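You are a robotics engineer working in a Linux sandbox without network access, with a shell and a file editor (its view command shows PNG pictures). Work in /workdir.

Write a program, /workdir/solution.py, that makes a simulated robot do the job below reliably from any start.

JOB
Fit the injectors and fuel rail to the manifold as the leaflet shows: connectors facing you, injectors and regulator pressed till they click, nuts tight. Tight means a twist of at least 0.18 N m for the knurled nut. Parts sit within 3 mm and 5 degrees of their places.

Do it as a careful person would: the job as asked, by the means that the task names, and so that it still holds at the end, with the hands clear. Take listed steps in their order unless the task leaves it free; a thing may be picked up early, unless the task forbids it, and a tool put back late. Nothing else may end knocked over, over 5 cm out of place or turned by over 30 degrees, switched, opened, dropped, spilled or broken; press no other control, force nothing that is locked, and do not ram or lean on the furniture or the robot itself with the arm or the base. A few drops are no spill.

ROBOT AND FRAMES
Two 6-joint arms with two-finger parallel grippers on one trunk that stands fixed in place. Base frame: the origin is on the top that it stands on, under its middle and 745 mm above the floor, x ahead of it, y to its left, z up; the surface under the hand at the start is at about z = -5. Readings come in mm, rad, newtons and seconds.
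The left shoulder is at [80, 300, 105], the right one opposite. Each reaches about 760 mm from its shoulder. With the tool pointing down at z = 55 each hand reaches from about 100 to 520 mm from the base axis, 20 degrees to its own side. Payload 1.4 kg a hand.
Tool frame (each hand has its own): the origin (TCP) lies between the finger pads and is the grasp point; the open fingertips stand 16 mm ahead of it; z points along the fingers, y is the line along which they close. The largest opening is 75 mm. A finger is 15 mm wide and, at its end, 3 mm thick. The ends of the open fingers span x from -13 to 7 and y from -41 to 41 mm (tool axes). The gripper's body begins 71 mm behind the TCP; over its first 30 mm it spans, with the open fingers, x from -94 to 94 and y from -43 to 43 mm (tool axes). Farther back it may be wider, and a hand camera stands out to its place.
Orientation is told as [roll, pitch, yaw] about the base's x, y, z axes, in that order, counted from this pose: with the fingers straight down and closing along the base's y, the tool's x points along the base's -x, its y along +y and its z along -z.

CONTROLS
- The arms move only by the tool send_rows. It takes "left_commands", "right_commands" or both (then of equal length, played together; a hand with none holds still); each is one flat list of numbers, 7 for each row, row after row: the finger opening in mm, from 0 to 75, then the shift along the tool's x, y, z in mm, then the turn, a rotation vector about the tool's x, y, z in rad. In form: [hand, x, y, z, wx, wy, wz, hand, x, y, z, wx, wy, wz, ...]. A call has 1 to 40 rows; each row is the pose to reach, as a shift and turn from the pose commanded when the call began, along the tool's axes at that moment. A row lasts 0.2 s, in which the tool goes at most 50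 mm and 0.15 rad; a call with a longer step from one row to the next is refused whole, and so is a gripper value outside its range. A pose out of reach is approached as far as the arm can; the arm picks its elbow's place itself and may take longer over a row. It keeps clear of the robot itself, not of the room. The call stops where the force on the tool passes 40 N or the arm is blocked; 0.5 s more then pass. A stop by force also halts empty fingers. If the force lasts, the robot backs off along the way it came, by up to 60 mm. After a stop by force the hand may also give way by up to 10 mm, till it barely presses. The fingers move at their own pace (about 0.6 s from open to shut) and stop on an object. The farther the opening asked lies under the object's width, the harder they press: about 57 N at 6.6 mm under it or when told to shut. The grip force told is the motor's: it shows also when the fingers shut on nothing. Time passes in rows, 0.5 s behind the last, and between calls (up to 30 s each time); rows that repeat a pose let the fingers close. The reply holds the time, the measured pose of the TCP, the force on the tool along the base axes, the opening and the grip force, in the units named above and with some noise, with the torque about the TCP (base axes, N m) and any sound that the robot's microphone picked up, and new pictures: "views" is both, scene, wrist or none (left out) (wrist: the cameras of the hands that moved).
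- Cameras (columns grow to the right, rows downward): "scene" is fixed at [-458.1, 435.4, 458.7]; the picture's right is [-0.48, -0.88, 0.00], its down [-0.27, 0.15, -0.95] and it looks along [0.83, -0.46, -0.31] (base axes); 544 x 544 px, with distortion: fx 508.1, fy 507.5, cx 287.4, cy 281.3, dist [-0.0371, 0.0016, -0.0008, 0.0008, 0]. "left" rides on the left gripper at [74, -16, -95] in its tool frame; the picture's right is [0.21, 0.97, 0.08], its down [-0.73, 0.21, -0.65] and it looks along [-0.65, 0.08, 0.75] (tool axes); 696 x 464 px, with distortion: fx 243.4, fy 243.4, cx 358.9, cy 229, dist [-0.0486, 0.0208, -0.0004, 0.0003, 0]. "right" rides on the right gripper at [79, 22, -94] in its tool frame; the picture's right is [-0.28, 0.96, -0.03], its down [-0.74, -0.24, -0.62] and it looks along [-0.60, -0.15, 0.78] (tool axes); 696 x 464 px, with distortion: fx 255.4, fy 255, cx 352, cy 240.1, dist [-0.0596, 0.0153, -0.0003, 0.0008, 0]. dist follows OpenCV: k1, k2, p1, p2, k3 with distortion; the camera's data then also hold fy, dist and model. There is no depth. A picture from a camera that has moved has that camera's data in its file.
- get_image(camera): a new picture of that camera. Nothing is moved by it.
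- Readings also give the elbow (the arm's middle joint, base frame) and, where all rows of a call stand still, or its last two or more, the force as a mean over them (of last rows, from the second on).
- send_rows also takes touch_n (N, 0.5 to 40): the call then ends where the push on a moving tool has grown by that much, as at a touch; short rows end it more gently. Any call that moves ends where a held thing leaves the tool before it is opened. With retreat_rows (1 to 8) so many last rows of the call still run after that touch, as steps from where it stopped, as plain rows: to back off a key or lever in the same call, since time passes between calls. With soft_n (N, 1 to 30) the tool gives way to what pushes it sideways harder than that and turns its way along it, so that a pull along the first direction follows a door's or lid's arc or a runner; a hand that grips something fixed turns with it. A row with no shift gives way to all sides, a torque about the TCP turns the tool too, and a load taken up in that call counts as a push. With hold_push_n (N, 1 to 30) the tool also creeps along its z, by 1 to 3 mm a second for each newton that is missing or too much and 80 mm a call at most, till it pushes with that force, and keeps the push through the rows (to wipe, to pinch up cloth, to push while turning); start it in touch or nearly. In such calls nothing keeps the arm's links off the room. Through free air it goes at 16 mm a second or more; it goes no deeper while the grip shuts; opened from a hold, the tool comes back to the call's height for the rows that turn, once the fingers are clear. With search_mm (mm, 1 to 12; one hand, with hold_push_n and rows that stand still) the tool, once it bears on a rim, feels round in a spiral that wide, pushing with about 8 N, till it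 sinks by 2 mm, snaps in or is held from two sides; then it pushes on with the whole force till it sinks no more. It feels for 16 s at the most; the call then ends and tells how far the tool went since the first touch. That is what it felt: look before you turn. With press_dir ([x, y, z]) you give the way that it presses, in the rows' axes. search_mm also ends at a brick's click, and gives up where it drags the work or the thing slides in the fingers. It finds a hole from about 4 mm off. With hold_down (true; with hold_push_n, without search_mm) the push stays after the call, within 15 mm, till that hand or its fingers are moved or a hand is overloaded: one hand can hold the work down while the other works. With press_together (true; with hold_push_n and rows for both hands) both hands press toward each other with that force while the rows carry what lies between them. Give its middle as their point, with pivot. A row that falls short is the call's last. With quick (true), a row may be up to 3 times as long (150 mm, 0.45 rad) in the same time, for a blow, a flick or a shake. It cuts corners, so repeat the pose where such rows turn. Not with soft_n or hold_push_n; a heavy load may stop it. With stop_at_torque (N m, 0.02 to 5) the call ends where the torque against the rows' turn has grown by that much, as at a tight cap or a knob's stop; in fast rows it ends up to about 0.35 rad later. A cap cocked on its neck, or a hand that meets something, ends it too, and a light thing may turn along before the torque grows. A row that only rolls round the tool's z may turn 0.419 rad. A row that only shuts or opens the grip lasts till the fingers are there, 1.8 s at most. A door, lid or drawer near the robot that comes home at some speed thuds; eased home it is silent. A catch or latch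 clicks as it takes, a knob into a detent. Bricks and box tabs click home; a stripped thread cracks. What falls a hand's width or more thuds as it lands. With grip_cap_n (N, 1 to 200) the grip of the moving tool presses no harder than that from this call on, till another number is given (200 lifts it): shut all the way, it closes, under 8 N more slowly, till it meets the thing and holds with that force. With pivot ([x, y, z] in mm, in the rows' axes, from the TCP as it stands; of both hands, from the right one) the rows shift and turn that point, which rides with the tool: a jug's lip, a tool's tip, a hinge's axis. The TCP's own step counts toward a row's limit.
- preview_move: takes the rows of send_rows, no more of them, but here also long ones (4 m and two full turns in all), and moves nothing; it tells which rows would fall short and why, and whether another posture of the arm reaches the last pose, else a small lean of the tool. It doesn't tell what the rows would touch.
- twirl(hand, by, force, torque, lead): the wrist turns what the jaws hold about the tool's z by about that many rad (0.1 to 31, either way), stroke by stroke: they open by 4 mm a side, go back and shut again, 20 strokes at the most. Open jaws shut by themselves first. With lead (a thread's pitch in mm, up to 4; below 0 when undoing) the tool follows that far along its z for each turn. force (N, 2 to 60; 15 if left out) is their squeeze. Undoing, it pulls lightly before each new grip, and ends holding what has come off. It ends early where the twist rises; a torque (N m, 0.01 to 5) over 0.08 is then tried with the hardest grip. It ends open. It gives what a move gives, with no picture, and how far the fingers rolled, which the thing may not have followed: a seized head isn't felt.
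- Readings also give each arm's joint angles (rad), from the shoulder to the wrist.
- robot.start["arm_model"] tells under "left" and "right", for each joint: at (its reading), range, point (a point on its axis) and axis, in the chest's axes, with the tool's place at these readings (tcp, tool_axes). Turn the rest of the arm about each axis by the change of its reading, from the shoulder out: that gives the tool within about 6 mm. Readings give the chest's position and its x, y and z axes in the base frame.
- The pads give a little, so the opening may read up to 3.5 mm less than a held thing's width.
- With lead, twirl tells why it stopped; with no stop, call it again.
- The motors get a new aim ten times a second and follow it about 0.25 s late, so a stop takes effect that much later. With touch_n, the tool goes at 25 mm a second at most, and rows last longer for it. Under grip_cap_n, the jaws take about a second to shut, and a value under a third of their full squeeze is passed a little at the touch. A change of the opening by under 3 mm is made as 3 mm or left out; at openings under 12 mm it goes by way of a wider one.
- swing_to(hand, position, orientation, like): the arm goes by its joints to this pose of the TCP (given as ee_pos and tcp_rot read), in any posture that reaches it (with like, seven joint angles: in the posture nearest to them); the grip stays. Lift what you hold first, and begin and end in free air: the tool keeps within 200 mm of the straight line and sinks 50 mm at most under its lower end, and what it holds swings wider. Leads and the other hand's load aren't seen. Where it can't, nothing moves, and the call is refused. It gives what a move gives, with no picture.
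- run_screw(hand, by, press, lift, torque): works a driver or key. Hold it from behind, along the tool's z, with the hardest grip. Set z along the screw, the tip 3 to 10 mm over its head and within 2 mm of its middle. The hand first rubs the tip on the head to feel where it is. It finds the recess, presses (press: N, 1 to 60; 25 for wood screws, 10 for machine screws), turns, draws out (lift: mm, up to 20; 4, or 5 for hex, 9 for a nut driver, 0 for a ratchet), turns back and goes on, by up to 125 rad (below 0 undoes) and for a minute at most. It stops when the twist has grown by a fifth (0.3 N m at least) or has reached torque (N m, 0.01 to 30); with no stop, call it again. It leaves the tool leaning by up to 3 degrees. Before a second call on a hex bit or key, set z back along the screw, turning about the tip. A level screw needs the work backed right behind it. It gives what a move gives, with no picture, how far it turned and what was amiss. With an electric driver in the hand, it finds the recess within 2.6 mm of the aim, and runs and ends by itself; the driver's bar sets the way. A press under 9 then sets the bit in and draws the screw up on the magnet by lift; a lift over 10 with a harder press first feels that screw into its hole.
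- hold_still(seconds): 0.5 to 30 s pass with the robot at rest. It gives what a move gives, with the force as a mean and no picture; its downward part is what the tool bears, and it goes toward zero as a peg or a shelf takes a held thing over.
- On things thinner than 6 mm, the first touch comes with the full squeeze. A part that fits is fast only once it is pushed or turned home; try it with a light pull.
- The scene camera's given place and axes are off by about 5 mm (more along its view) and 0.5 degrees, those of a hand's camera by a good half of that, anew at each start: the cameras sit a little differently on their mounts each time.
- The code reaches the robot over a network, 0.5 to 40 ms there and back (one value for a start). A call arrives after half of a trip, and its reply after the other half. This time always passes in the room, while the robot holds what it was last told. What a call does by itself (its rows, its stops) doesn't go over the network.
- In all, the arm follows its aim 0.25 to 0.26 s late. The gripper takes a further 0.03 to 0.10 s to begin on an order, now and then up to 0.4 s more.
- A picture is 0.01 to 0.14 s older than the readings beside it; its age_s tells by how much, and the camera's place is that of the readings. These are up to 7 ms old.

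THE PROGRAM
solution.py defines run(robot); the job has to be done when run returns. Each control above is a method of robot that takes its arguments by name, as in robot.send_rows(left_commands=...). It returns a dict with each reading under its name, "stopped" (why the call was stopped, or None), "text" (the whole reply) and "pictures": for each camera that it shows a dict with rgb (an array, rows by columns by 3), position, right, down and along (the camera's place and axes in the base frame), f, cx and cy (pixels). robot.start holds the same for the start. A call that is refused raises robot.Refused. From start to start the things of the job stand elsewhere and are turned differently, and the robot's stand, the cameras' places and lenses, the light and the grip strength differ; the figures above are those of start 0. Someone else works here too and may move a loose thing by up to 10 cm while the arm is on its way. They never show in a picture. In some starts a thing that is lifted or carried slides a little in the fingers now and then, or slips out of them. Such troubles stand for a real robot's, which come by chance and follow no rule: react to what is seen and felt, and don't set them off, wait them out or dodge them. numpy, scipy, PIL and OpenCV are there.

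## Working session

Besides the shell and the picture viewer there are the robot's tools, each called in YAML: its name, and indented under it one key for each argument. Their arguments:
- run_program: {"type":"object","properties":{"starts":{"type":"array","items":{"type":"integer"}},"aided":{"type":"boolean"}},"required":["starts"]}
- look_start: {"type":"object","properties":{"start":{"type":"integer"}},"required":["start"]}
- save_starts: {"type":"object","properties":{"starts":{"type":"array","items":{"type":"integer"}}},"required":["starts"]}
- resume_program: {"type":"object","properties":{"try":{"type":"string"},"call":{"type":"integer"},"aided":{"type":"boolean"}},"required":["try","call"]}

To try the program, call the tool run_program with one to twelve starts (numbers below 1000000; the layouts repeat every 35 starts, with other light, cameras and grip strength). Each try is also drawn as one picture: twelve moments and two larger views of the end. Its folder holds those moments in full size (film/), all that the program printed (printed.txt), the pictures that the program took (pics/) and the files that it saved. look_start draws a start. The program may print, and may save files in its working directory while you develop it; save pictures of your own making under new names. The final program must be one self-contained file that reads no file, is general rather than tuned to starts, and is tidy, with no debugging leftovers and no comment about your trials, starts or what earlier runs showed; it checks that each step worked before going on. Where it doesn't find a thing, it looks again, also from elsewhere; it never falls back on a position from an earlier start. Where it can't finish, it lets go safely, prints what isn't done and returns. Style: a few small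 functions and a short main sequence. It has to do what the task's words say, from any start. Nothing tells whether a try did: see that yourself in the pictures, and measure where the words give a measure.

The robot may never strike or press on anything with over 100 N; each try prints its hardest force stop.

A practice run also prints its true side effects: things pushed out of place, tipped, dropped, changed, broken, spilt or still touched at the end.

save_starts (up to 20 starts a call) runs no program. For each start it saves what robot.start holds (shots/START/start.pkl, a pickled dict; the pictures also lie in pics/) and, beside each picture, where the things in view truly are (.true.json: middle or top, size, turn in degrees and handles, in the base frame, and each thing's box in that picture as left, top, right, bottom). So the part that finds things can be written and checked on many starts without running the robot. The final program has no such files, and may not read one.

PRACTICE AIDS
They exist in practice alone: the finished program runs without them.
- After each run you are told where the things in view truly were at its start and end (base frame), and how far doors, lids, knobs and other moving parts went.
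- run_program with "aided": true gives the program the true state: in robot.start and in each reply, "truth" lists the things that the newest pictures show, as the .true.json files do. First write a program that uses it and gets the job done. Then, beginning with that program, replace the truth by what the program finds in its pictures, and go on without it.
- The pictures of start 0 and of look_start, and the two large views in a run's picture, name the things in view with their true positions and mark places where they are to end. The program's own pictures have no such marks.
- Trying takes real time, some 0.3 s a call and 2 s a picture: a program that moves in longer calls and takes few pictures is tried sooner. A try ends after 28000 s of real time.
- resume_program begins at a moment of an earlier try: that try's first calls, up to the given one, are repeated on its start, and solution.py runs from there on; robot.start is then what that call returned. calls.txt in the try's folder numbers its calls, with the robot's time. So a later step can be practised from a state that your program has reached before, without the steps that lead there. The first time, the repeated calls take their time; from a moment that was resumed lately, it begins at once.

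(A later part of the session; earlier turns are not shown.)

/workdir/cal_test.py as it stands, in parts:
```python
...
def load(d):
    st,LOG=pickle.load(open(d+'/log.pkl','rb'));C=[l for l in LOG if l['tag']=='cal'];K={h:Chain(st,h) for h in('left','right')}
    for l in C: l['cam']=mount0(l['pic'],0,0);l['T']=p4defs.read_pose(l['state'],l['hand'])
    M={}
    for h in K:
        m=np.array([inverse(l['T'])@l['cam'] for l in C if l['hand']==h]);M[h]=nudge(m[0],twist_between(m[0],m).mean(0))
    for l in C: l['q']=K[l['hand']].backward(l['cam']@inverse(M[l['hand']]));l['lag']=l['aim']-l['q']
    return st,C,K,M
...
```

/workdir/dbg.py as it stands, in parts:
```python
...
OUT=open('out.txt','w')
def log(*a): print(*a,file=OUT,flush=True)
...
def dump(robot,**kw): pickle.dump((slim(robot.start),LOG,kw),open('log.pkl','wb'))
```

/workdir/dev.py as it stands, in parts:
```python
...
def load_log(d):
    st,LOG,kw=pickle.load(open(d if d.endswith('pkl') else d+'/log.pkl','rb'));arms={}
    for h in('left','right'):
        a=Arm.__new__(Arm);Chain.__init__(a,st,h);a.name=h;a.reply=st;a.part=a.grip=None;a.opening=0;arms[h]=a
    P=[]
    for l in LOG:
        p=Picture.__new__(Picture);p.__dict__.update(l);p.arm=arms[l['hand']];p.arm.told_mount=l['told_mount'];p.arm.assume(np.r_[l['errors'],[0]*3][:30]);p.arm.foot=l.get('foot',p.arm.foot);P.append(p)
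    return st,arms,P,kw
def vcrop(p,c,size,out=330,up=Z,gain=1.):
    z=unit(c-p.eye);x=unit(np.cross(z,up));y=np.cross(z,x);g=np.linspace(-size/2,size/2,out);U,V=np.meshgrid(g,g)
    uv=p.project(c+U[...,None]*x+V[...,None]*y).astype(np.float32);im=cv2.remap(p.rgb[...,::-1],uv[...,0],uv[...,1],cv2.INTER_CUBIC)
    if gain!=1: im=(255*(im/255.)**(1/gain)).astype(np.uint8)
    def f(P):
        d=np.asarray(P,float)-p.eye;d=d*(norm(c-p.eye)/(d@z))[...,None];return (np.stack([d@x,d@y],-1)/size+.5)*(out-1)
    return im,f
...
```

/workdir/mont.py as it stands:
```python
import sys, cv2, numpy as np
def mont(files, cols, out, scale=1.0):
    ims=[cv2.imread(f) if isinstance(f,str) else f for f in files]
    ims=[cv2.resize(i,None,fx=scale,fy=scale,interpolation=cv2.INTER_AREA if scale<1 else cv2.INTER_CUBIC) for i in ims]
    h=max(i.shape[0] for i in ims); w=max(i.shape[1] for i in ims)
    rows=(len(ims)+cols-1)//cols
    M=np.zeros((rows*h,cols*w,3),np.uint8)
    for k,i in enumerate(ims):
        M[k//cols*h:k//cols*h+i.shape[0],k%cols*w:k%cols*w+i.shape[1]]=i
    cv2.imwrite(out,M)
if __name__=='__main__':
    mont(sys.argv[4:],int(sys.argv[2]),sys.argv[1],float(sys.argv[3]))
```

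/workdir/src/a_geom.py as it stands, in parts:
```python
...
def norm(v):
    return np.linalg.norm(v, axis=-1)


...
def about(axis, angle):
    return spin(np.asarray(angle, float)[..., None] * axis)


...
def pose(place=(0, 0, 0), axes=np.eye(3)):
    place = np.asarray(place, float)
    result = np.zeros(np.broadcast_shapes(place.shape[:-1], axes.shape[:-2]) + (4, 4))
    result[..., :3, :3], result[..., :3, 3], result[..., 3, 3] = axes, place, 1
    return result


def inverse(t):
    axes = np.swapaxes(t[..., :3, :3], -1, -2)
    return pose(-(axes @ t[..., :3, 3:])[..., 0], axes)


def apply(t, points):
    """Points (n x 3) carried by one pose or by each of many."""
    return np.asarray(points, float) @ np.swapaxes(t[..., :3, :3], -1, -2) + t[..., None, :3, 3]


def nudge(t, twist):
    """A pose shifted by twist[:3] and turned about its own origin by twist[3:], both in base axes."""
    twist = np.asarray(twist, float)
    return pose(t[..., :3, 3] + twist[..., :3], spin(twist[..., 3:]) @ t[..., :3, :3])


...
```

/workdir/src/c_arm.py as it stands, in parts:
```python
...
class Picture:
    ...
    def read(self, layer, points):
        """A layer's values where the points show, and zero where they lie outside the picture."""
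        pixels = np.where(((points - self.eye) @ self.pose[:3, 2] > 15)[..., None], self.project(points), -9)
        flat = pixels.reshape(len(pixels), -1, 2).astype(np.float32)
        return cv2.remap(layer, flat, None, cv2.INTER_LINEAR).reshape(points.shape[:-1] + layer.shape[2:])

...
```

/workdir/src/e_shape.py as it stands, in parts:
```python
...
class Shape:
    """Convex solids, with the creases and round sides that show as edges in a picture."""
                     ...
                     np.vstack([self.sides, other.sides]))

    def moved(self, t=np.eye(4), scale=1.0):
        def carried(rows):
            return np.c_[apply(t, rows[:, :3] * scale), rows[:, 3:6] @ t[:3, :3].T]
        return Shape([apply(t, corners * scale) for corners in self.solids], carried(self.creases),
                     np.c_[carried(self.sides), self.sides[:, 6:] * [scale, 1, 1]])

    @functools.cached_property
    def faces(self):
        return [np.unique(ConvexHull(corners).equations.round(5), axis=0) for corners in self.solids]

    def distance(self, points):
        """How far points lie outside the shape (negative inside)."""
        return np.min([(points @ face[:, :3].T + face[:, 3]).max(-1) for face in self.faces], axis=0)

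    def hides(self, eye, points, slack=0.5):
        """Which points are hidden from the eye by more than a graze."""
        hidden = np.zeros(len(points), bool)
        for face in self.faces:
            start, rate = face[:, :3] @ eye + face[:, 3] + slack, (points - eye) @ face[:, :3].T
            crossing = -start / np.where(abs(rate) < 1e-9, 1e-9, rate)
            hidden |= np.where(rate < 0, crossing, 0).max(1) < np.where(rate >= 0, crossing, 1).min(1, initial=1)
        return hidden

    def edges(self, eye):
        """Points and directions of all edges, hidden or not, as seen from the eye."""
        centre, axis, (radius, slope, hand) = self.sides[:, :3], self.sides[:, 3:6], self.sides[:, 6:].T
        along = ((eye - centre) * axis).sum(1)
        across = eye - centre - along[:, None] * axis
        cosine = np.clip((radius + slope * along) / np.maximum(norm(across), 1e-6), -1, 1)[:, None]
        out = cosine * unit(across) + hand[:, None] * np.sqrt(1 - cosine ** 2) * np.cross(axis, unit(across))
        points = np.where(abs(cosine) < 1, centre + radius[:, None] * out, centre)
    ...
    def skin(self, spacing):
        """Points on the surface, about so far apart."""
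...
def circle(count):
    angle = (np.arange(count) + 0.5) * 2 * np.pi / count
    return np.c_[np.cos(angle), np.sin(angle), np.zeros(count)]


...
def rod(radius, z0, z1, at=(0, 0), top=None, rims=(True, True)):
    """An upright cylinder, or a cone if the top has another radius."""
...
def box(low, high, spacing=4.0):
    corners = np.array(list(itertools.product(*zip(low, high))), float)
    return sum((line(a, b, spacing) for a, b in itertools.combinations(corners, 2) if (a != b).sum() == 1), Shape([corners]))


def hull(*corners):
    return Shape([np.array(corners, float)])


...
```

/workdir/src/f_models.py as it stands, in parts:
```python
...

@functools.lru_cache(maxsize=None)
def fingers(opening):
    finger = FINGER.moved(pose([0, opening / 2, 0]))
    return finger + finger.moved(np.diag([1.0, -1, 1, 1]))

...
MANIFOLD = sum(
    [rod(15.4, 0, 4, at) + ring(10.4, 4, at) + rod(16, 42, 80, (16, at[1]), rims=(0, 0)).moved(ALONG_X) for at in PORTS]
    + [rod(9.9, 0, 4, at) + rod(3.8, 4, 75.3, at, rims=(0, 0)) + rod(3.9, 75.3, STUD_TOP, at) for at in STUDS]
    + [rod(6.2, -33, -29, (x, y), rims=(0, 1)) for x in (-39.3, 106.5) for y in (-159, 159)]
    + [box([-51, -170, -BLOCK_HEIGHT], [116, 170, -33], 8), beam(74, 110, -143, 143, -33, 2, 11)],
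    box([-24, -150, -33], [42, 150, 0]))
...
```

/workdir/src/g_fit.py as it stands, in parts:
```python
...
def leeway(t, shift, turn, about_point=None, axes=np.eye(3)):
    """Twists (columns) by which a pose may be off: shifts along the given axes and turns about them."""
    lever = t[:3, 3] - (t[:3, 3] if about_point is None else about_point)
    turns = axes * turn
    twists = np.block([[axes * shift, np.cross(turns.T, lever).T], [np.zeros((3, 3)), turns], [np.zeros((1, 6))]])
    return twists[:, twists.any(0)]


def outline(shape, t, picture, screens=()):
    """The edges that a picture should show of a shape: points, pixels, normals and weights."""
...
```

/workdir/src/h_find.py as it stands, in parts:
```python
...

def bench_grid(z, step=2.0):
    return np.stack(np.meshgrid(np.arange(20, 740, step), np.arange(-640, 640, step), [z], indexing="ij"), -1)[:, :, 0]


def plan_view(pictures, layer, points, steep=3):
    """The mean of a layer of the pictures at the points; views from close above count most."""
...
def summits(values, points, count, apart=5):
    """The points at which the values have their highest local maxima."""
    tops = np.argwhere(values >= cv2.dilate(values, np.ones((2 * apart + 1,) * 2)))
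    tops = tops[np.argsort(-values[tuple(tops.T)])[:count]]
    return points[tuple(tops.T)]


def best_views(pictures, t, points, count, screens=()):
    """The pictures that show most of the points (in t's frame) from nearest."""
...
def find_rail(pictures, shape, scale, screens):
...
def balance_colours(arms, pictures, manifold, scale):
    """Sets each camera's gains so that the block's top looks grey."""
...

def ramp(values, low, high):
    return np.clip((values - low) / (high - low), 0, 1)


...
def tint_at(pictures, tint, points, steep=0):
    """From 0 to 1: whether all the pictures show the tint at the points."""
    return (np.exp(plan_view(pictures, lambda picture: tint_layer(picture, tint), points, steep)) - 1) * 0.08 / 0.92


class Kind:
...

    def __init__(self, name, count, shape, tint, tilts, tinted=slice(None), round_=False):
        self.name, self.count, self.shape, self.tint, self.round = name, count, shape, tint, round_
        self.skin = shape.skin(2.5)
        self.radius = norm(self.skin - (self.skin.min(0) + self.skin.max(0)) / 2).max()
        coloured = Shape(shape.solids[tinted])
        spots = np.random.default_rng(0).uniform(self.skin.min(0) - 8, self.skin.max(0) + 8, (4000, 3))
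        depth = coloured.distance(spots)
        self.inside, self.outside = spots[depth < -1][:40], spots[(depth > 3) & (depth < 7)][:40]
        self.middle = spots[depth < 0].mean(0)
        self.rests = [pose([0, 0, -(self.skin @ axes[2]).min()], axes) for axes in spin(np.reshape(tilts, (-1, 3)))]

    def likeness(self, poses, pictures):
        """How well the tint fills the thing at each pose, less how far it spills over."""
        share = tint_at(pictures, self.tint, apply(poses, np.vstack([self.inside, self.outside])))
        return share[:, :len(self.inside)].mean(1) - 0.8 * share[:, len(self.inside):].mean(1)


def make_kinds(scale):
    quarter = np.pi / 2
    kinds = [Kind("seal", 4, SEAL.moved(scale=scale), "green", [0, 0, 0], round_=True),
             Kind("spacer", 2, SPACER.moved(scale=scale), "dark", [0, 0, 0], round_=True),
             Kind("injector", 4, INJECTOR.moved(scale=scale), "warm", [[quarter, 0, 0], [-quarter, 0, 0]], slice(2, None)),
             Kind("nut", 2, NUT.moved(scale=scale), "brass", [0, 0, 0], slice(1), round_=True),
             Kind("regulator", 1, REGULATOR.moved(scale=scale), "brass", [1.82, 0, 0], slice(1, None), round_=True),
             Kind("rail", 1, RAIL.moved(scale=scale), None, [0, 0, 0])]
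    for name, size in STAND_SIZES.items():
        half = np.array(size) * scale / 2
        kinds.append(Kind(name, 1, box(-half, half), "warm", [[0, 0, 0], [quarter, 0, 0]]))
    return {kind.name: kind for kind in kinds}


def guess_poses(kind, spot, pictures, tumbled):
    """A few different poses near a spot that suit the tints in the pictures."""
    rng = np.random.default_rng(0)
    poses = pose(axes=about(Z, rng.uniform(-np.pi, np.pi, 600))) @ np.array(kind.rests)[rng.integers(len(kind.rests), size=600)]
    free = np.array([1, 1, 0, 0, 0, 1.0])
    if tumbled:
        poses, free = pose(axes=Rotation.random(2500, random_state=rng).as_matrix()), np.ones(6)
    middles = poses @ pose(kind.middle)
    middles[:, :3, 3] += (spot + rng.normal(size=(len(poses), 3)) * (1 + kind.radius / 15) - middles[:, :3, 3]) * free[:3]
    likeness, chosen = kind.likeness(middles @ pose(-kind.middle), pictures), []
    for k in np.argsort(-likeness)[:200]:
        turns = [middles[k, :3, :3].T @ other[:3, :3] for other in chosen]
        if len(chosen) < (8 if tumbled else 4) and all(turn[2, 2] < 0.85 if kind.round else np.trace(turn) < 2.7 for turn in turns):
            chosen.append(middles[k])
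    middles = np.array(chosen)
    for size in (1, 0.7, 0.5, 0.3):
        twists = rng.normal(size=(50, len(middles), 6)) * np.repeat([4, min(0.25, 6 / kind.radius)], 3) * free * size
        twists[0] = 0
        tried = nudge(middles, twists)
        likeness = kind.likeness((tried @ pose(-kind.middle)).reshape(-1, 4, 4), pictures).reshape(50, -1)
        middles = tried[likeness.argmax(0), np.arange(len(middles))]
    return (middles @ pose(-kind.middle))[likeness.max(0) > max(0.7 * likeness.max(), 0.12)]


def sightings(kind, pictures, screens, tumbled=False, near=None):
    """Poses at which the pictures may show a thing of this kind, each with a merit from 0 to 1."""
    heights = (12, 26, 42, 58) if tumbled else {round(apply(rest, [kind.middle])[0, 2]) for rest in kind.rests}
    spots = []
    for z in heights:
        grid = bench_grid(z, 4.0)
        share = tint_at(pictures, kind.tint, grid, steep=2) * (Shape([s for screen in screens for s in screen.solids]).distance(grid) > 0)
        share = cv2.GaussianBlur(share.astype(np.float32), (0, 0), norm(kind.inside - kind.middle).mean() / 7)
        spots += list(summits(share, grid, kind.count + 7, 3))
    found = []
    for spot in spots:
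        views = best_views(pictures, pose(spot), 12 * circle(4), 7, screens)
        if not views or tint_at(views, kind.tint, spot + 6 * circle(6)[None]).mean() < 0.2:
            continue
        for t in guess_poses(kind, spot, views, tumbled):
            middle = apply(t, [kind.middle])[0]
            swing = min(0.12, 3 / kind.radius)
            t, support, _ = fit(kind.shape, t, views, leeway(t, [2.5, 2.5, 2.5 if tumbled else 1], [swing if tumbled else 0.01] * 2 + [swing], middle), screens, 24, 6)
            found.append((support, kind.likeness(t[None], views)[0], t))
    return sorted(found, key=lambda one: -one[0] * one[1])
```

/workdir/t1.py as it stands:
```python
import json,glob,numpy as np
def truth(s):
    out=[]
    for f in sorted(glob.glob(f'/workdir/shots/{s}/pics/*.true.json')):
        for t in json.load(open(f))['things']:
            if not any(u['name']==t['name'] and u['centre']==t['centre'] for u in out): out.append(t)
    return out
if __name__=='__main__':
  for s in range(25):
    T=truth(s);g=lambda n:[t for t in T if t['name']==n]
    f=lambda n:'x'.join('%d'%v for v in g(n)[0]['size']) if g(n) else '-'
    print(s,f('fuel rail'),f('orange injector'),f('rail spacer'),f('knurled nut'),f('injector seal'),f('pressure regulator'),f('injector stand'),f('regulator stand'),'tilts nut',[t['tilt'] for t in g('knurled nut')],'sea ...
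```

View /workdir/v/a.png

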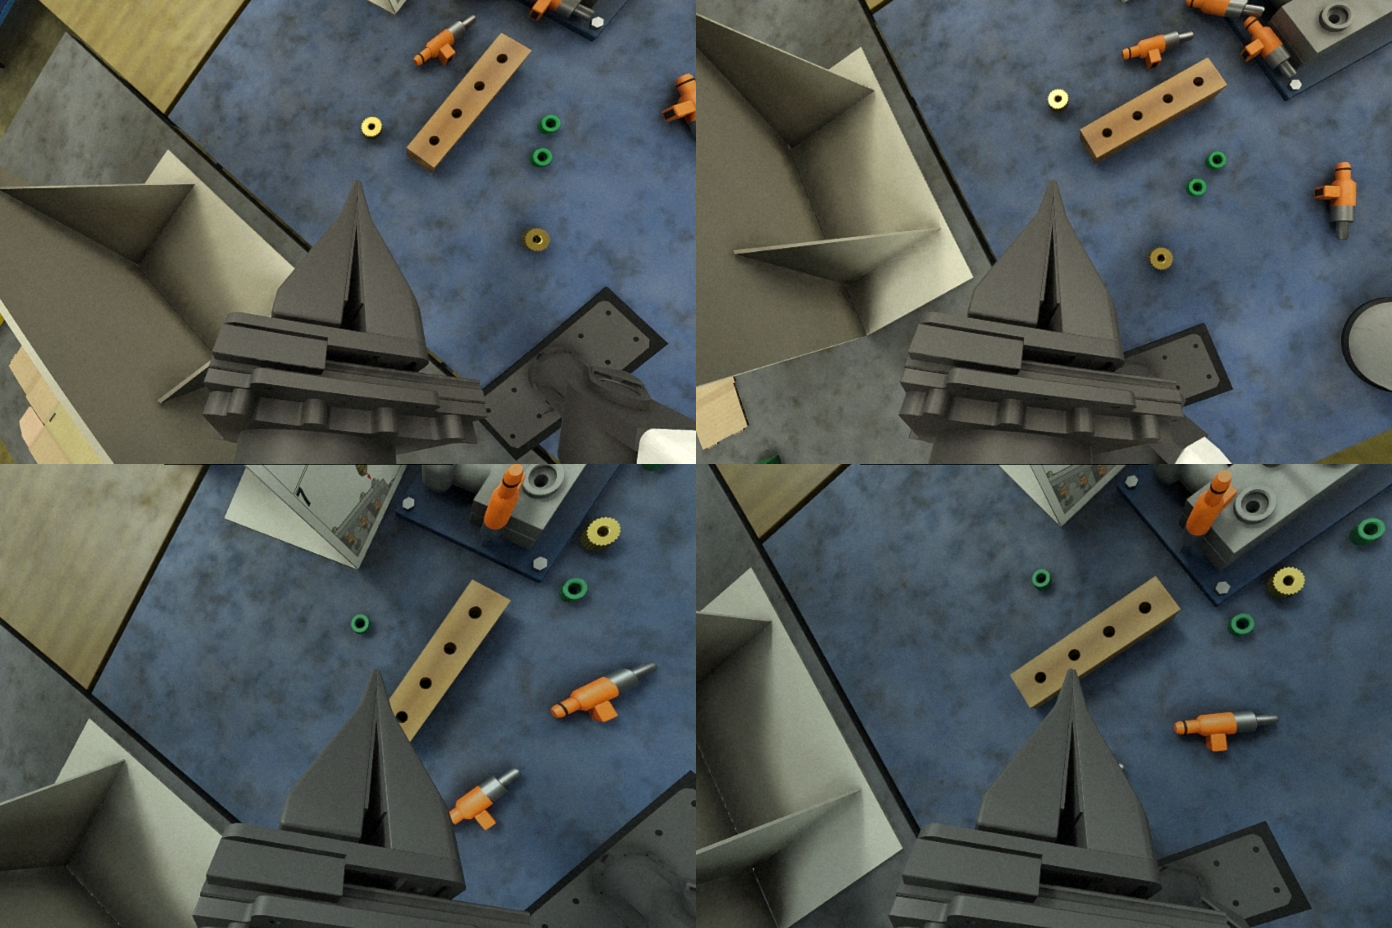

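```bash
cd /workdir && python3 - <<'E'
from t1 import *
for s in range(25):
    T=truth(s)
    print(s,[(t['name'][:9],t['centre'],t['tilt'],t['yaw']) for t in T if (t['name']=='orange injector' and (abs(t['tilt']-90)>4 or t['centre'][2]>14)) or ('stand' in t['name'] and t['tilt']!=0) or (t['name']=='fuel rail' and (t['tilt']!=0 or abs(t['yaw']+90)>45)) or (t['name'] in('injector seal','knurled nut') and t['centre'][2]>12)])
E
```

```text
0 []
1 []
2 [('fuel rail', [190.0, -264.0, 22.0], 0, 94.0), ('orange in', [465.0, 1.0, 18.0], 105, -71.0)]
3 [('fuel rail', [297.0, -23.0, 19.0], 4, -118.0), ('injector ', [432.0, 246.0, 14.0], 90, -107.0)]
4 [('regulator', [363.0, -370.0, 19.0], 90, 66.0)]
5 []
6 [('orange in', [338.0, -63.0, 16.0], 92, -23.0)]
7 [('orange in', [431.0, -7.0, 45.0], 6, -62.0), ('regulator', [360.0, -337.0, 24.0], 90, -65.0)]
8 [('orange in', [388.0, 130.0, 55.0], 2, 19.0)]
9 []
10 [('orange in', [351.0, -5.0, 15.0], 90, 12.0)]
11 []
12 [('injector ', [420.0, 153.0, 11.0], 90, -50.0), ('regulator', [280.0, -418.0, 21.0], 90, -73.0)]
13 [('orange in', [335.0, 89.0, 12.0], 79, 38.0)]
14 [('injector ', [482.0, 230.0, 12.0], 180, -59.0), ('regulator', [206.0, -361.0, 27.0], 90, -114.0)]
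15 [('orange in', [426.0, -86.0, 36.0], 25, -63.0)]
16 [('injector ', [470.0, 127.0, 20.0], 90, -9.0)]
17 [('fuel rail', [132.0, -177.0, 20.0], 0, 173.0)]
18 [('regulator', [291.0, -194.0, 7.0], 180, -147.0)]
19 [('fuel rail', [194.0, -164.0, 24.0], 0, 86.0)]
20 [('fuel rail', [288.0, -189.0, 18.0], 0, 92.0)]
21 [('regulator', [266.0, -183.0, 19.0], 90, -80.0)]
22 [('orange in', [301.0, -28.0, 44.0], 9, 91.0), ('injector ', [421.0, 205.0, 6.0], 180, -90.0)]
23 [('regulator', [266.0, -282.0, 8.0], 180, 55.0)]
24 []
```

```bash
cd /workdir && python3 - <<'E'
import re
s=open('src/h_find.py').read()
i=s.index('def sightings(')
s=s[:i]+'''def sightings(kind, pictures, screens, tumbled=False, near=None):
    """Poses at which the pictures may show a thing of this kind, each with a merit from 0 to 1."""
    solid, spots = sum(screens, Shape()), []
    levels = {tuple(np.percentile(apply(rest, kind.inside)[:, 2], [20, 50, 80]).round()) for rest in kind.rests}
    for heights in [(z,) for z in (14, 28, 42, 56)] if tumbled else levels:
        grid = bench_grid(np.mean(heights), 4.0, near)
        share = np.prod([tint_at(pictures, kind.tint, grid * [1, 1, 0] + z * Z, steep=2) for z in heights], axis=0) ** (1 / len(heights))
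        size = kind.girth / 7
        share = (share * solid.clear_of(grid, 3 if tumbled else 0)).astype(np.float32)
        share = cv2.GaussianBlur(share, (0, 0), size) - 0.7 * cv2.GaussianBlur(share, (0, 0), 3 * size)
        spots += [(share[tuple(np.argwhere((grid == spot).all(-1))[0])], spot) for spot in summits(share, grid, 2 * kind.count + 6, 3)]
    spots, found = sorted(spots, key=lambda one: -one[0])[:4 if tumbled else 2 * kind.count + 6], []
    for strength, spot in spots:
        views = best_views(pictures, pose(spot), 12 * circle(4), 7, screens)
        if not views or strength < max(0.04, 0.2 * spots[0][0]):
            continue
        for t in guess_poses(kind, spot, views, tumbled):
            swing = min(0.12, 3 / kind.radius)
            twists = leeway(t, [2.5, 2.5, 2.5 if tumbled else 1], [swing if tumbled else 0.01] * 2 + [swing], apply(t, [kind.middle])[0])
            t, support, _ = fit(kind.shape, t, views, twists, screens, 24, 6)
            found.append((support, kind.likeness(t[None], views)[0], t))
    return sorted(found, key=lambda one: -one[0] * one[1])
'''
s=s.replace('''def bench_grid(z, step=2.0):
    return np.stack(np.meshgrid(np.arange(20, 740, step), np.arange(-640, 640, step), [z], indexing="ij"), -1)[:, :, 0]
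''','''def bench_grid(z, step=2.0, near=None):
    """Points at height z over the whole bench, or round one place."""
    x, y = ((20, 740), (-640, 640)) if near is None else near[:2, None] + [-150, 150]
    return np.stack(np.meshgrid(np.arange(*x, step), np.arange(*y, step), [z], indexing="ij"), -1)[:, :, 0]
''')
s=s.replace('''        self.middle = spots[depth < 0].mean(0)
''','''        self.middle = spots[depth < 0].mean(0)
        self.girth = norm((self.inside - self.middle)[:, :2]).mean()
''')
s=s.replace('''def ramp(values''','''def robust_fit(terms, values, scales):
    """Linear coefficients that heed the values less the farther they lie off, and how much each was heeded."""
    trust = np.ones(len(values))
    for scale in np.geomspace(*scales, 20):
        coefficients = np.linalg.lstsq(terms * trust[:, None], values * trust, rcond=None)[0]
        trust = 1 / (1 + ((values - terms @ coefficients) / scale) ** 2)
    return coefficients, trust


def find_leaflet(points, manifold):
    """The easel behind the manifold, from the points seen on its face."""
    frame = pose(manifold[:3, 3] * [1, 1, 0], manifold[:3, :3])
    points = apply(inverse(frame), points)
    points = points[(abs(points - [260, 0, 190]) < [160, 450, 140]).all(1)]
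    if len(points) < 40:
        return Shape()
    face, trust = robust_fit(np.c_[points[:, 1:], np.ones(len(points))], points[:, 0], (30, 2))
    sides = np.percentile(points[trust > 0.5, 1], [0.3, 99.7]) + [-28, 28]
    return hull(*[[face @ [y, z, 1] + behind, y, z] for y in sides for z, behind in ((0, -6), (0, 215), (295, -6), (295, 40))]).moved(frame)


def find_neighbours(pictures):
    """Walls a little beyond the bench's sides, where other things stand."""
    def blueness(picture):
        rgb = np.log(cv2.blur(picture.rgb * picture.arm.gains, (5, 5)) + 8)
        return rgb[..., 2] - rgb[..., 0]

    grid = bench_grid(0, 6.0)[15:]
    blue = plan_view(pictures, blueness, grid)
    bench = cv2.morphologyEx(np.uint8(blue > 0.45 * np.median(blue[:30, 40:-40])), cv2.MORPH_OPEN, np.ones((5, 5)))
    rows, walls = bench.any(1), Shape()
    for side in (-1, 1):
        ends = np.where(bench, side * grid[..., 1], 0).max(1)[rows]
        (slope, y), _ = robust_fit(np.c_[grid[rows, 0, 0], np.ones(len(ends))], ends, (60, 6))
        walls += hull(*[[x, side * (slope * x + y + out), z] for x in (140, 900) for out in (12, 400) for z in (0, 295)])
    return walls


def ramp(values''')
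open('src/h_find.py','w').write(s)
s=open('src/e_shape.py').read()
s=s.replace('''    def hides(self''','''    @functools.cached_property
    def bounds(self):
        return np.array([[corners.min(0), corners.max(0)] for corners in self.solids]).reshape(-1, 2, 3)

    def gap(self, points, most):
        """The distance, as far as it is under the given one."""
        flat = points.reshape(-1, 3)
        gaps = np.full(len(flat), float(most))
        if len(flat):
            for k in np.flatnonzero(((self.bounds[:, 0] - most < flat.max(0)) & (self.bounds[:, 1] + most > flat.min(0))).all(1)):
                near = np.arange(len(flat))
                for axis, (low, high) in enumerate(self.bounds[k].T):
                    near = near[abs(flat[near, axis] - (low + high) / 2) < (high - low) / 2 + most]
                gaps[near] = np.minimum(gaps[near], (flat[near] @ self.faces[k][:, :3].T + self.faces[k][:, 3]).max(-1))
        return gaps.reshape(points.shape[:-1])

    def hides(self''')
open('src/e_shape.py','w').write(s)
s=open('src/h_find.py').read()
s=s.replace("share * solid.clear_of(grid, 3 if tumbled else 0)","share * (solid.gap(grid, 3) > 2)")
open('src/h_find.py','w').write(s)
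s=open('src/f_models.py').read()
s=s.replace('''

@functools.lru_cache(maxsize=None)
def fingers''','''
TRUNK = sum([box([8, y - 114, 0], [100, y + 114, 24]) + rod(48, 0, 110, (60, y)) for y in (-300, 300)], rod(58, 0, 70) + rod(28, 0, 900))


@functools.lru_cache(maxsize=None)
def fingers''')
open('src/f_models.py','w').write(s)
E
cat > d2.py <<'E'
from dev import *
from t1 import truth
N={'seal':'injector seal','spacer':'rail spacer','injector':'orange injector','nut':'knurled nut','regulator':'pressure regulator','rail':'fuel rail'}
for s in map(int,sys.argv[1:]):
    st,arms,P,kw=load_log(f'sv/{s}.pkl');P=[p for p in P if p.tag=='cal'];M,sc=pickle.load(open(f'sv/m{s}.pkl','rb'));balance_colours(arms.values(),P,M,sc)
    K=make_kinds(sc);tr=truth(s);W=find_neighbours(P);scr=[MANIFOLD.moved(M,sc),find_leaflet(kw['pts'],M),TRUNK,W]
    print('walls',[c[[0,4],1].round() for c in W.solids])
    scr.append(K['rail'].shape.moved(find_rail(P,K['rail'].shape,sc,scr)[0][0]))
    for n in['injector stand','regulator stand','injector','regulator','nut','spacer','seal']:
      k=K[n]
      for tum in [0]:
        t0=time.time();f=sightings(k,P,scr,tum);out=[];seen=[]
        for sup,lk,t in f:
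            c=apply(t,[(k.skin.min(0)+k.skin.max(0))/2])[0]
            if any(norm(c-o)<15 for o in seen):continue
            seen.append(c);ok=any(norm(c-u['centre'])<22 and u['name']==N.get(n,n) for u in tr)
            out.append('%s%.2f/%.2f'%('+' if ok else '-',sup,lk))
            if len(seen)<=k.count and sup>.33 and lk>.3: scr.append(k.shape.moved(t))
        print(s,n[:12],'%.0fs'%(time.time()-t0),' '.join(out[:k.count+3]),flush=True)
E
(python3 d2.py 0 3 > /tmp/a.txt 2>&1 & python3 d2.py 7 9 > /tmp/b.txt 2>&1; wait; cat /tmp/a.txt /tmp/b.txt)
```

```text
/workdir/src/h_find.py:221: RuntimeWarning: invalid value encountered in power
  share = np.prod([tint_at(pictures, kind.tint, grid * [1, 1, 0] + z * Z, steep=2) for z in heights], axis=0) ** (1 / len(heights))
walls [array([-653., -649.]), array([506., 633.])]
0 injector sta 1s 
0 regulator st 1s 
0 injector 1s 
0 regulator 1s 
0 nut 1s 
0 spacer 2s -0.04/0.34 -0.04/0.34 -0.03/0.37 -0.04/0.20 -0.02/0.41
0 seal 1s 
walls [array([-594., -675.]), array([635., 552.])]
3 injector sta 1s 
3 regulator st 1s 
3 injector 1s 
3 regulator 1s 
3 nut 1s 
3 spacer 2s -0.05/0.42 -0.05/0.41 -0.05/0.33 -0.05/0.26 -0.03/0.36
3 seal 1s 
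/workdir/src/h_find.py:221: RuntimeWarning: invalid value encountered in power
  share = np.prod([tint_at(pictures, kind.tint, grid * [1, 1, 0] + z * Z, steep=2) for z in heights], axis=0) ** (1 / len(heights))
walls [array([-677., -515.]), array([581., 727.])]
7 injector sta 1s 
7 regulator st 1s 
7 injector 4s -0.05/0.28 -0.03/0.22 -0.02/0.21 -0.02/0.22 -0.02/0.22 -0.01/0.27 -0.01/0.21
7 regulator 2s -0.02/0.25 -0.01/0.22 -0.01/0.22
7 nut 1s -0.07/0.26 -0.02/0.27 -0.03/0.22 -0.01/0.23
7 spacer 2s -0.07/0.28 -0.04/0.33 -0.03/0.37 -0.03/0.39 -0.03/0.29
7 seal 1s 
walls [array([-652., -652.]), array([570., 461.])]
9 injector sta 1s 
9 regulator st 1s 
9 injector 1s 
9 regulator 1s 
9 nut 1s 
9 spacer 2s -0.05/0.35 -0.04/0.39 -0.03/0.32 -0.04/0.26 -0.03/0.23
9 seal 1s 
```

```bash
cd /workdir && sed -i 's|    return (np.exp(plan_view(pictures, lambda picture: tint_layer(picture, tint), points, steep)) - 1) \* 0.08 / 0.92|    return np.maximum(np.exp(plan_view(pictures, lambda picture: tint_layer(picture, tint), points, steep)) - 1, 0) * 0.08 / 0.92|' src/h_find.py && (python3 d2.py 0 3 > /tmp/a.txt 2>&1 & python3 d2.py 7 9 > /tmp/b.txt 2>&1; wait; cat /tmp/a.txt /tmp/b.txt)
```

```text
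walls [array([-653., -649.]), array([506., 633.])]
0 injector sta 4s +0.59/0.61 -0.19/0.47 -0.17/0.40 -0.10/0.50
0 regulator st 3s +0.62/0.65 -0.25/0.42 -0.20/0.46 -0.16/0.56
0 injector 7s +0.44/0.79 +0.42/0.76 +0.21/0.70 -0.19/0.61 -0.17/0.54 -0.16/0.57 -0.14/0.63
0 regulator 4s +0.29/0.88 -0.15/0.64 -0.12/0.74 -0.15/0.60
0 nut 2s +0.63/0.58 +0.55/0.59 -0.19/0.62 -0.19/0.51 -0.13/0.59
0 spacer 2s +0.48/0.66 +0.42/0.61 -0.09/0.45 -0.08/0.44 -0.09/0.43
0 seal 2s +0.67/0.74 +0.57/0.79 +0.61/0.73 +0.59/0.71
walls [array([-594., -675.]), array([635., 552.])]
3 injector sta 4s +0.68/0.57 -0.20/0.37 -0.05/0.36 -0.05/0.31
3 regulator st 4s -0.55/0.69 -0.16/0.46 -0.11/0.45 -0.12/0.40
3 injector 8s +0.46/0.81 +0.47/0.76 +0.43/0.82 +0.47/0.70 -0.22/0.71 +0.17/0.64 -0.16/0.63
3 regulator 5s -0.36/0.86 -0.18/0.68 -0.16/0.69 -0.18/0.60
3 nut 2s +0.49/0.83 +0.54/0.57 -0.47/0.55 -0.31/0.42 -0.15/0.52
3 spacer 2s +0.48/0.73 +0.37/0.61 -0.10/0.59 -0.10/0.53 -0.09/0.54
3 seal 2s +0.69/0.77 +0.66/0.75 +0.68/0.71 +0.67/0.70
walls [array([-677., -515.]), array([581., 727.])]
7 injector sta 3s +0.61/0.66 -0.16/0.40 -0.19/0.33 -0.05/0.35
7 regulator st 3s -0.24/0.47 -0.18/0.36 -0.12/0.32 -0.08/0.45
7 injector 7s +0.44/0.79 +0.43/0.79 +0.44/0.78 +0.19/0.67 -0.13/0.65 +0.12/0.58 -0.12/0.53
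7 regulator 5s +0.17/0.80 -0.15/0.79 -0.12/0.75 -0.11/0.73
7 nut 2s +0.61/0.70 +0.51/0.83 -0.17/0.60 -0.15/0.50 -0.11/0.57
7 spacer 2s +0.62/0.69 +0.52/0.69 -0.11/0.45 -0.08/0.56 -0.08/0.52
7 seal 2s +0.65/0.69 +0.60/0.71 +0.59/0.68 +0.57/0.67
walls [array([-652., -652.]), array([570., 461.])]
9 injector sta 4s +0.64/0.63 -0.20/0.42 -0.07/0.35 -0.03/0.46
9 regulator st 3s +0.61/0.68 -0.28/0.53 -0.22/0.57 -0.19/0.51
9 injector 8s +0.45/0.82 +0.45/0.79 +0.45/0.66 -0.14/0.64 -0.15/0.56 -0.13/0.65 -0.12/0.61
9 regulator 5s +0.34/0.84 -0.16/0.69 -0.16/0.61 -0.16/0.59
9 nut 2s -0.61/0.86 +0.59/0.79 -0.66/0.28 -0.25/0.60 -0.20/0.35
9 spacer 2s +0.60/0.77 +0.57/0.53 -0.10/0.52 -0.09/0.52 -0.10/0.48
9 seal 2s +0.74/0.84 +0.72/0.82 +0.67/0.85 +0.55/0.80
```

```bash
cd /workdir && cat >> dev.py <<'E'
def show(shape,t,views,size=110,out=260,screens=(),gain=1.2,c=None):
    ims=[];c=apply(t,[np.vstack(shape.solids).mean(0)])[0] if c is None else c
    for p in views:
        im,f=vcrop(p,c,size,out,up=Z+.01*X,gain=gain);w=outline(shape,t,p,screens)[0]
        for u in f(w): cv2.circle(im,tuple((u*16).astype(int)),12,(255,0,255),-1,cv2.LINE_AA,4)
        ims.append(im)
    return ims
def setup(s):
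    st,arms,P,kw=load_log(f'sv/{s}.pkl');P=[p for p in P if p.tag=='cal'];M,sc=pickle.load(open(f'sv/m{s}.pkl','rb'));balance_colours(arms.values(),P,M,sc)
    return arms,P,M,sc,kw
E
cat > d3.py <<'E'
from dev import *
from t1 import truth
N={'seal':'injector seal','spacer':'rail spacer','injector':'orange injector','nut':'knurled nut','regulator':'pressure regulator','rail':'fuel rail'}
ims=[]
for a in sys.argv[1:]:
    s,n,i=a.split(':');s=int(s);n=n.replace('_',' ');arms,P,M,sc,kw=setup(s);K=make_kinds(sc);k=K[n];scr=[MANIFOLD.moved(M,sc),find_leaflet(kw['pts'],M),TRUNK,find_neighbours(P)]
    u=[u for u in truth(s) if u['name']==N.get(n,n)][int(i)];c=np.array(u['centre']);print(u)
    f=[x for x in sightings(k,P,scr,near=c) if norm(apply(x[2],[k.middle])[0]-c)<30];print([(round(a,2),round(b,2)) for a,b,_ in f])
    t=f[0][2] if f else pose(c);ims+=show(k.shape,t,best_views(P,pose(c),12*circle(4),6,scr),screens=scr,size=2.6*k.radius)
mont(ims,6,'v/a.png')
E
python3 d3.py 7:regulator:0 0:regulator:0 7:regulator_stand:0 0:injector:0
```

```text
{'name': 'pressure regulator', 'centre': [404.0, -298.0, 14.0], 'size': [38.0, 38.0, 55.0], 'yaw': -151.0, 'tilt': 104, 'foot_top_z': [-11.0, 39.0]}
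[(np.float64(0.18), np.float32(0.81)), (np.float64(0.16), np.float32(0.83)), (np.float64(0.16), np.float32(0.87)), (np.float64(0.14), np.float32(0.83))]
{'name': 'pressure regulator', 'centre': [530.0, -444.0, 15.0], 'size': [42.0, 42.0, 61.0], 'yaw': 3.0, 'tilt': 104, 'foot_top_z': [-21.0, 51.0]}
[(np.float64(0.3), np.float32(0.88)), (np.float64(0.29), np.float32(0.88)), (np.float64(0.17), np.float32(0.78)), (np.float64(0.1), np.float32(0.81))]
{'name': 'regulator stand', 'centre': [360.0, -337.0, 24.0], 'size': [57.0, 57.0, 19.0], 'yaw': -65.0, 'tilt': 90, 'foot_top_z': [-4.0, 53.0]}
[(np.float64(0.56), np.float32(0.74)), (np.float64(0.56), np.float32(0.74)), (np.float64(0.56), np.float32(0.74)), (np.float64(0.56), np.float32(0.74)), (np.float64(0.56), np.float32(0.72)), (np.float64(0.56), np.float32(0.72)), (np.float64(0.56), np.float32(0.72)), (np.float64(0.56), np.float32(0.72))]
{'name': 'orange injector', 'centre': [373.0, 116.0, 10.0], 'size': [21.0, 36.0, 93.0], 'yaw': 101.0, 'tilt': 90, 'foot_top_z': [-9.0, 29.0], 'box': [114, -13, 195, 108]}
[(np.float64(0.38), np.float32(0.69)), (np.float64(0.38), np.float32(0.69)), (np.float64(0.14), np.float32(0.63)), (np.float64(0.14), np.float32(0.63))]
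```

View /workdir/v/a.png

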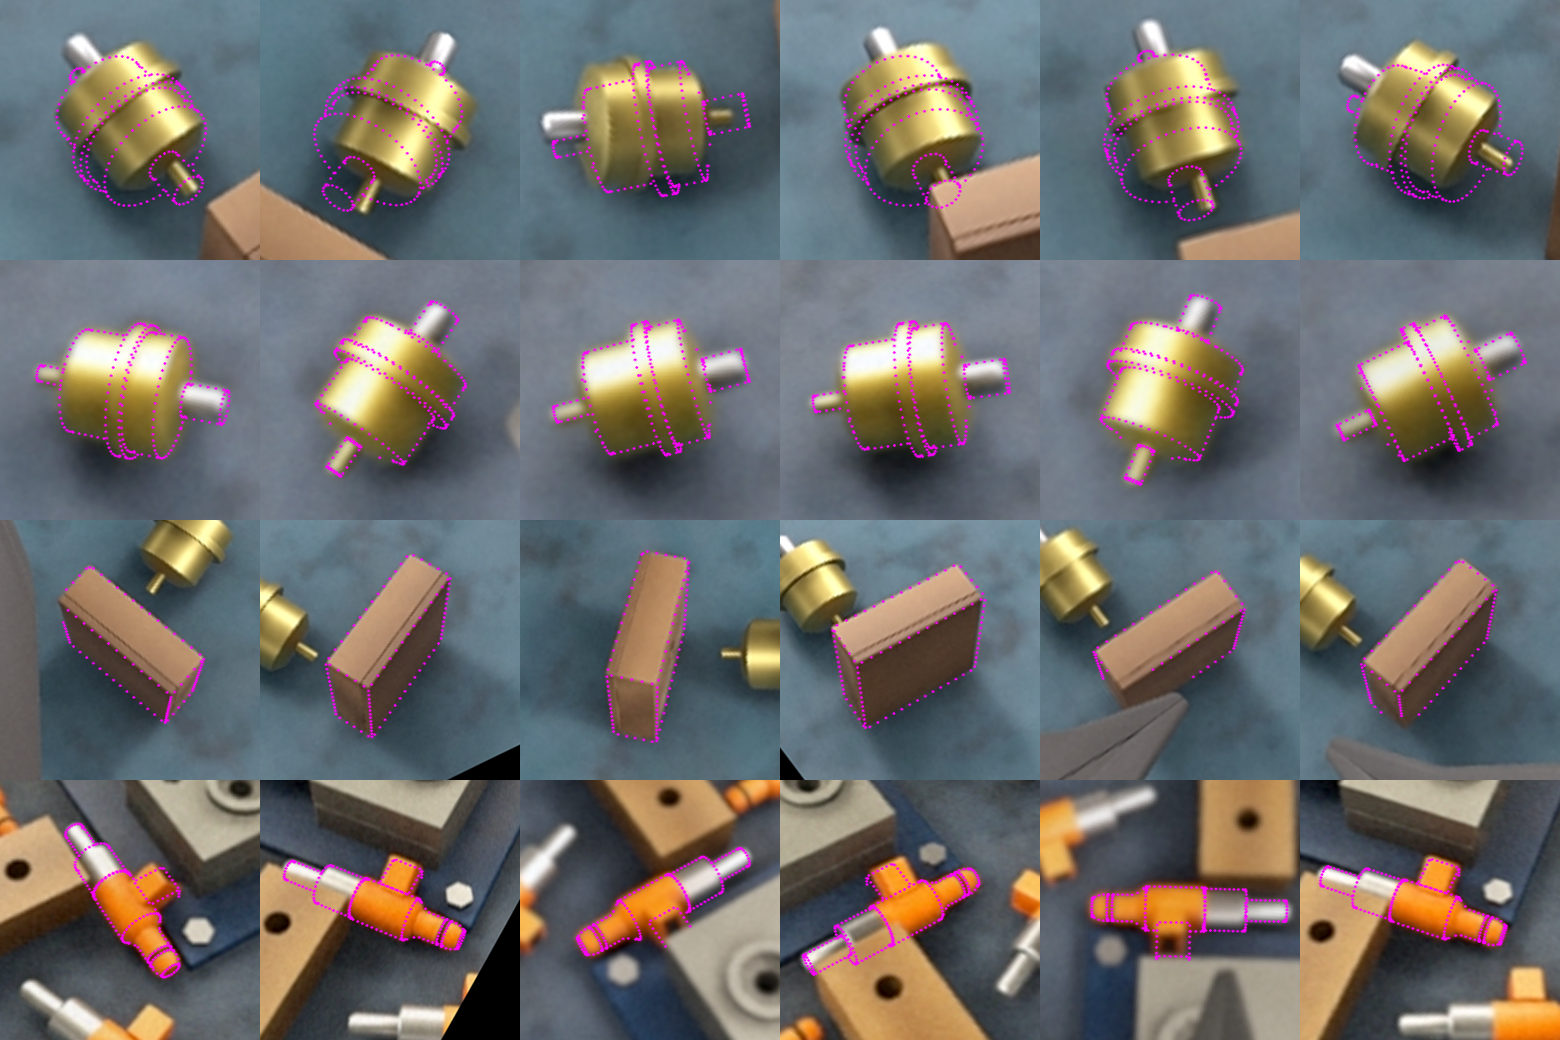

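```bash
cd /workdir && python3 - <<'E'
s=open('src/h_find.py').read()
i=s.index('def guess_poses(')
s=s[:i]+'''def guess_poses(kind, spot, pictures, tumbled, rng):
    """A few different poses near a spot that suit the tints in the pictures."""
    poses = pose(axes=about(Z, rng.uniform(-np.pi, np.pi, 900))) @ np.array(kind.rests)[rng.integers(len(kind.rests), size=900)]
    free = np.array([1, 1, 0, 0, 0, 1.0])
    if tumbled:
        poses, free = pose(axes=Rotation.random(2500, random_state=rng).as_matrix()), np.ones(6)
    middles = poses @ pose(kind.middle)
    middles[:, :3, 3] += (spot + rng.normal(size=(len(poses), 3)) * (1 + kind.radius / 10) - middles[:, :3, 3]) * free[:3]
    likeness, chosen = kind.likeness(middles @ pose(-kind.middle), pictures), []
    for k in np.argsort(-likeness)[:600 if kind.round else 200]:
        turns = [middles[k, :3, :3].T @ other[:3, :3] for other in chosen]
        if len(chosen) < (12 if tumbled or kind.round else 5) and all(turn[2, 2] < 0.92 if kind.round else np.trace(turn) < 2.7 for turn in turns):
            chosen.append(middles[k])
    middles = np.array(chosen)
    for size in (1, 0.7, 0.5, 0.3):
        twists = rng.normal(size=(50, len(middles), 6)) * np.repeat([4, 0 if kind.round else min(0.25, 6 / kind.radius)], 3) * free * size
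        twists[0] = 0
        tried = nudge(middles, twists)
        likeness = kind.likeness((tried @ pose(-kind.middle)).reshape(-1, 4, 4), pictures).reshape(50, -1)
        middles = tried[likeness.argmax(0), np.arange(len(middles))]
    return (middles @ pose(-kind.middle))[likeness.max(0) > max(0.7 * likeness.max(), 0.3)]


def tinted_spots(kind, pictures, solid, tumbled, near):
    """Places outside the known things where the kind's tint stands out, the likeliest first."""
    levels = {tuple(np.percentile(apply(rest, kind.inside)[:, 2], [20, 50, 80]).round()) for rest in kind.rests}
    spots = []
    for heights in [(z - 6, z + 6) for z in (16, 30, 44, 58)] if tumbled else levels:
        grid = bench_grid(np.mean(heights), 4.0, near)
        share = np.prod([tint_at(pictures, kind.tint, grid * [1, 1, 0] + z * Z, steep=2) for z in heights], axis=0)
        share = np.float32(share ** (1 / len(heights)) * (solid.gap(grid, 6) > 5))
        share = cv2.GaussianBlur(share, (0, 0), kind.girth / 7) - 0.6 * cv2.GaussianBlur(share, (0, 0), kind.girth / 2.5)
        spots += list(summits(share, np.dstack([grid, share]), 12, 3))
    spots.sort(key=lambda spot: -spot[3])
    return [spot[:3] for spot in spots if spot[3] > max(0.04, 0.25 * spots[0][3])]


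def merit(kind, t, support, pictures):
    """About 1 for a true sighting, and under 0.6 for a false one."""
    return support / kind.support * min(1, kind.likeness(t[None], pictures)[0] / 0.55)


def sightings(kind, pictures, screens, wanted, tumbled=False, near=None, seed=0):
    """Poses of up to so many things of a kind, apart from the screens."""
    solid, found, rng = sum(screens, Shape()), [], np.random.default_rng(seed)
    for spot in tinted_spots(kind, pictures, solid, tumbled, near)[:wanted + (3 if tumbled else 7)]:
        views = best_views(pictures, pose(spot), 12 * circle(4), 7, screens)
        if len(found) == wanted or not views or solid.gap(spot, 6) < 5:
            continue
        fits = [(0, None)]
        for t in guess_poses(kind, spot, views, tumbled, rng):
            swing = min(0.14, 4 / kind.radius)
            twists = leeway(t, [2.5, 2.5, 2.5 if tumbled else 1], [swing if tumbled else 0.015] * 2 + [swing], apply(t, [kind.middle])[0])
            t, support, _ = fit(kind.shape, t, views, twists, screens, 24, 6)
            if solid.gap(apply(t, kind.skin), 1).min() > -4:
                fits.append((merit(kind, t, support, views), t))
        worth, t = max(fits, key=lambda one: one[0])
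        print('  ', kind.name, spot, '%.2f' % worth, file=OUT)  # DBG
        if worth > 0.62:
            found.append(t)
            solid += kind.shape.moved(t)
    return found
'''
s=s.replace('''    def __init__(self, name, count, shape, tint, tilts, tinted=slice(None), round_=False):
        self.name, self.count, self.shape, self.tint, self.round = name, count, shape, tint, round_
''','''    def __init__(self, name, count, shape, tint, support, tilts, tinted=slice(None), round_=False):
        self.name, self.count, self.shape, self.tint, self.support, self.round = name, count, shape, tint, support, round_
''')
s=s.replace('"green", [0','"green", 0.6, [0').replace('"dark", [0','"dark", 0.45, [0').replace('"warm", [[quarter, 0, 0], [-q','"warm", 0.42, [[quarter, 0, 0], [-q').replace('"brass", [0, 0, 0]','"brass", 0.58, [0, 0, 0]').replace('"brass", [1.82','"brass", 0.33, [1.82').replace('None, [0, 0, 0])]','None, 0.5, [0, 0, 0])]').replace('"warm", [[0, 0, 0]','"warm", 0.6, [[0, 0, 0]')
open('src/h_find.py','w').write(s)
E
echo "OUT=open('/tmp/dev_out_%d.txt'%os.getpid(),'w')" >> dev.py
cat > d2.py <<'E'
from dev import *
import dev
from t1 import truth
N={'seal':'injector seal','spacer':'rail spacer','injector':'orange injector','nut':'knurled nut','regulator':'pressure regulator','rail':'fuel rail'}
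for s in map(int,sys.argv[1:]):
    arms,P,M,sc,kw=setup(s);t0=time.time()
    dev.OUT=open(f'/tmp/det{s}.txt','w')
    K=make_kinds(sc);tr=truth(s);W=find_neighbours(P);scr=[MANIFOLD.moved(M,sc),find_leaflet(kw['pts'],M),TRUNK,W]
    R=find_rail(P,K['rail'].shape,sc,scr)[0][0];scr.append(K['rail'].shape.moved(R));F={n:[] for n in K};F['rail']=[R]
    for rnd in range(4):
      for n in['seal','injector stand','injector','regulator stand','regulator','nut','spacer']:
        k=K[n]
        if len(F[n])<k.count and (rnd<2 or n=='injector'):
            f=sightings(k,P,scr,k.count-len(F[n]),rnd>=2,seed=rnd);F[n]+=f;scr+=[k.shape.moved(t) for t in f]
    out=[]
    for n,f in F.items():
        k=K[n];out.append(n[:3]+n[-1]+':'+''.join('+' if any(norm(apply(t,[(k.skin.min(0)+k.skin.max(0))/2])[0]-u['centre'])<24 and u['name']==N.get(n,n) for u in tr) else ('-' if sum(u['name']==N.get(n,n) for u in tr)==k.count else '?') for t in f)+'_'*(k.count-len(f)))
    print(s,'%.0fs'%(time.time()-t0),*out,flush=True);pickle.dump(F,open(f'sv/f{s}.pkl','wb'));dev.OUT.flush()
E
(python3 d2.py 0 2 4 6 8 10 12 > /tmp/a.txt 2>&1 & python3 d2.py 1 3 5 7 9 11 > /tmp/b.txt 2>&1; wait; cat /tmp/a.txt /tmp/b.txt)
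```

```text
0 45s seal:++++ spar:++ injr:+++_ nutt:++ regr:+ rail:+ injd:+ regd:+
2 31s seal:++++ spar:++ injr:++++ nutt:++ regr:+ rail:+ injd:+ regd:?
4 31s seal:++?+ spar:++ injr:-+++ nutt:?+ regr:+ rail:+ injd:+ regd:+
6 33s seal:++++ spar:++ injr:++++ nutt:++ regr:+ rail:+ injd:+ regd:+
8 39s seal:++++ spar:++ injr:??++ nutt:++ regr:+ rail:+ injd:+ regd:+
10 32s seal:++++ spar:++ injr:++++ nutt:++ regr:+ rail:+ injd:+ regd:+
12 30s seal:++++ spar:++ injr:++++ nutt:?+ regr:+ rail:+ injd:+ regd:+
1 42s seal:++++ spar:+_ injr:++++ nutt:?+ regr:+ rail:+ injd:+ regd:+
3 26s seal:++++ spar:++ injr:++++ nutt:++ regr:? rail:+ injd:+ regd:?
5 35s seal:+++_ spar:__ injr:++?+ nutt:++ regr:+ rail:+ injd:+ regd:+
7 38s seal:++++ spar:++ injr:++++ nutt:++ regr:+ rail:+ injd:+ regd:+
9 45s seal:++++ spar:++ injr:+++_ nutt:?+ regr:- rail:+ injd:+ regd:+
11 26s seal:++++ spar:++ injr:++++ nutt:++ regr:+ rail:+ injd:+ regd:+
```

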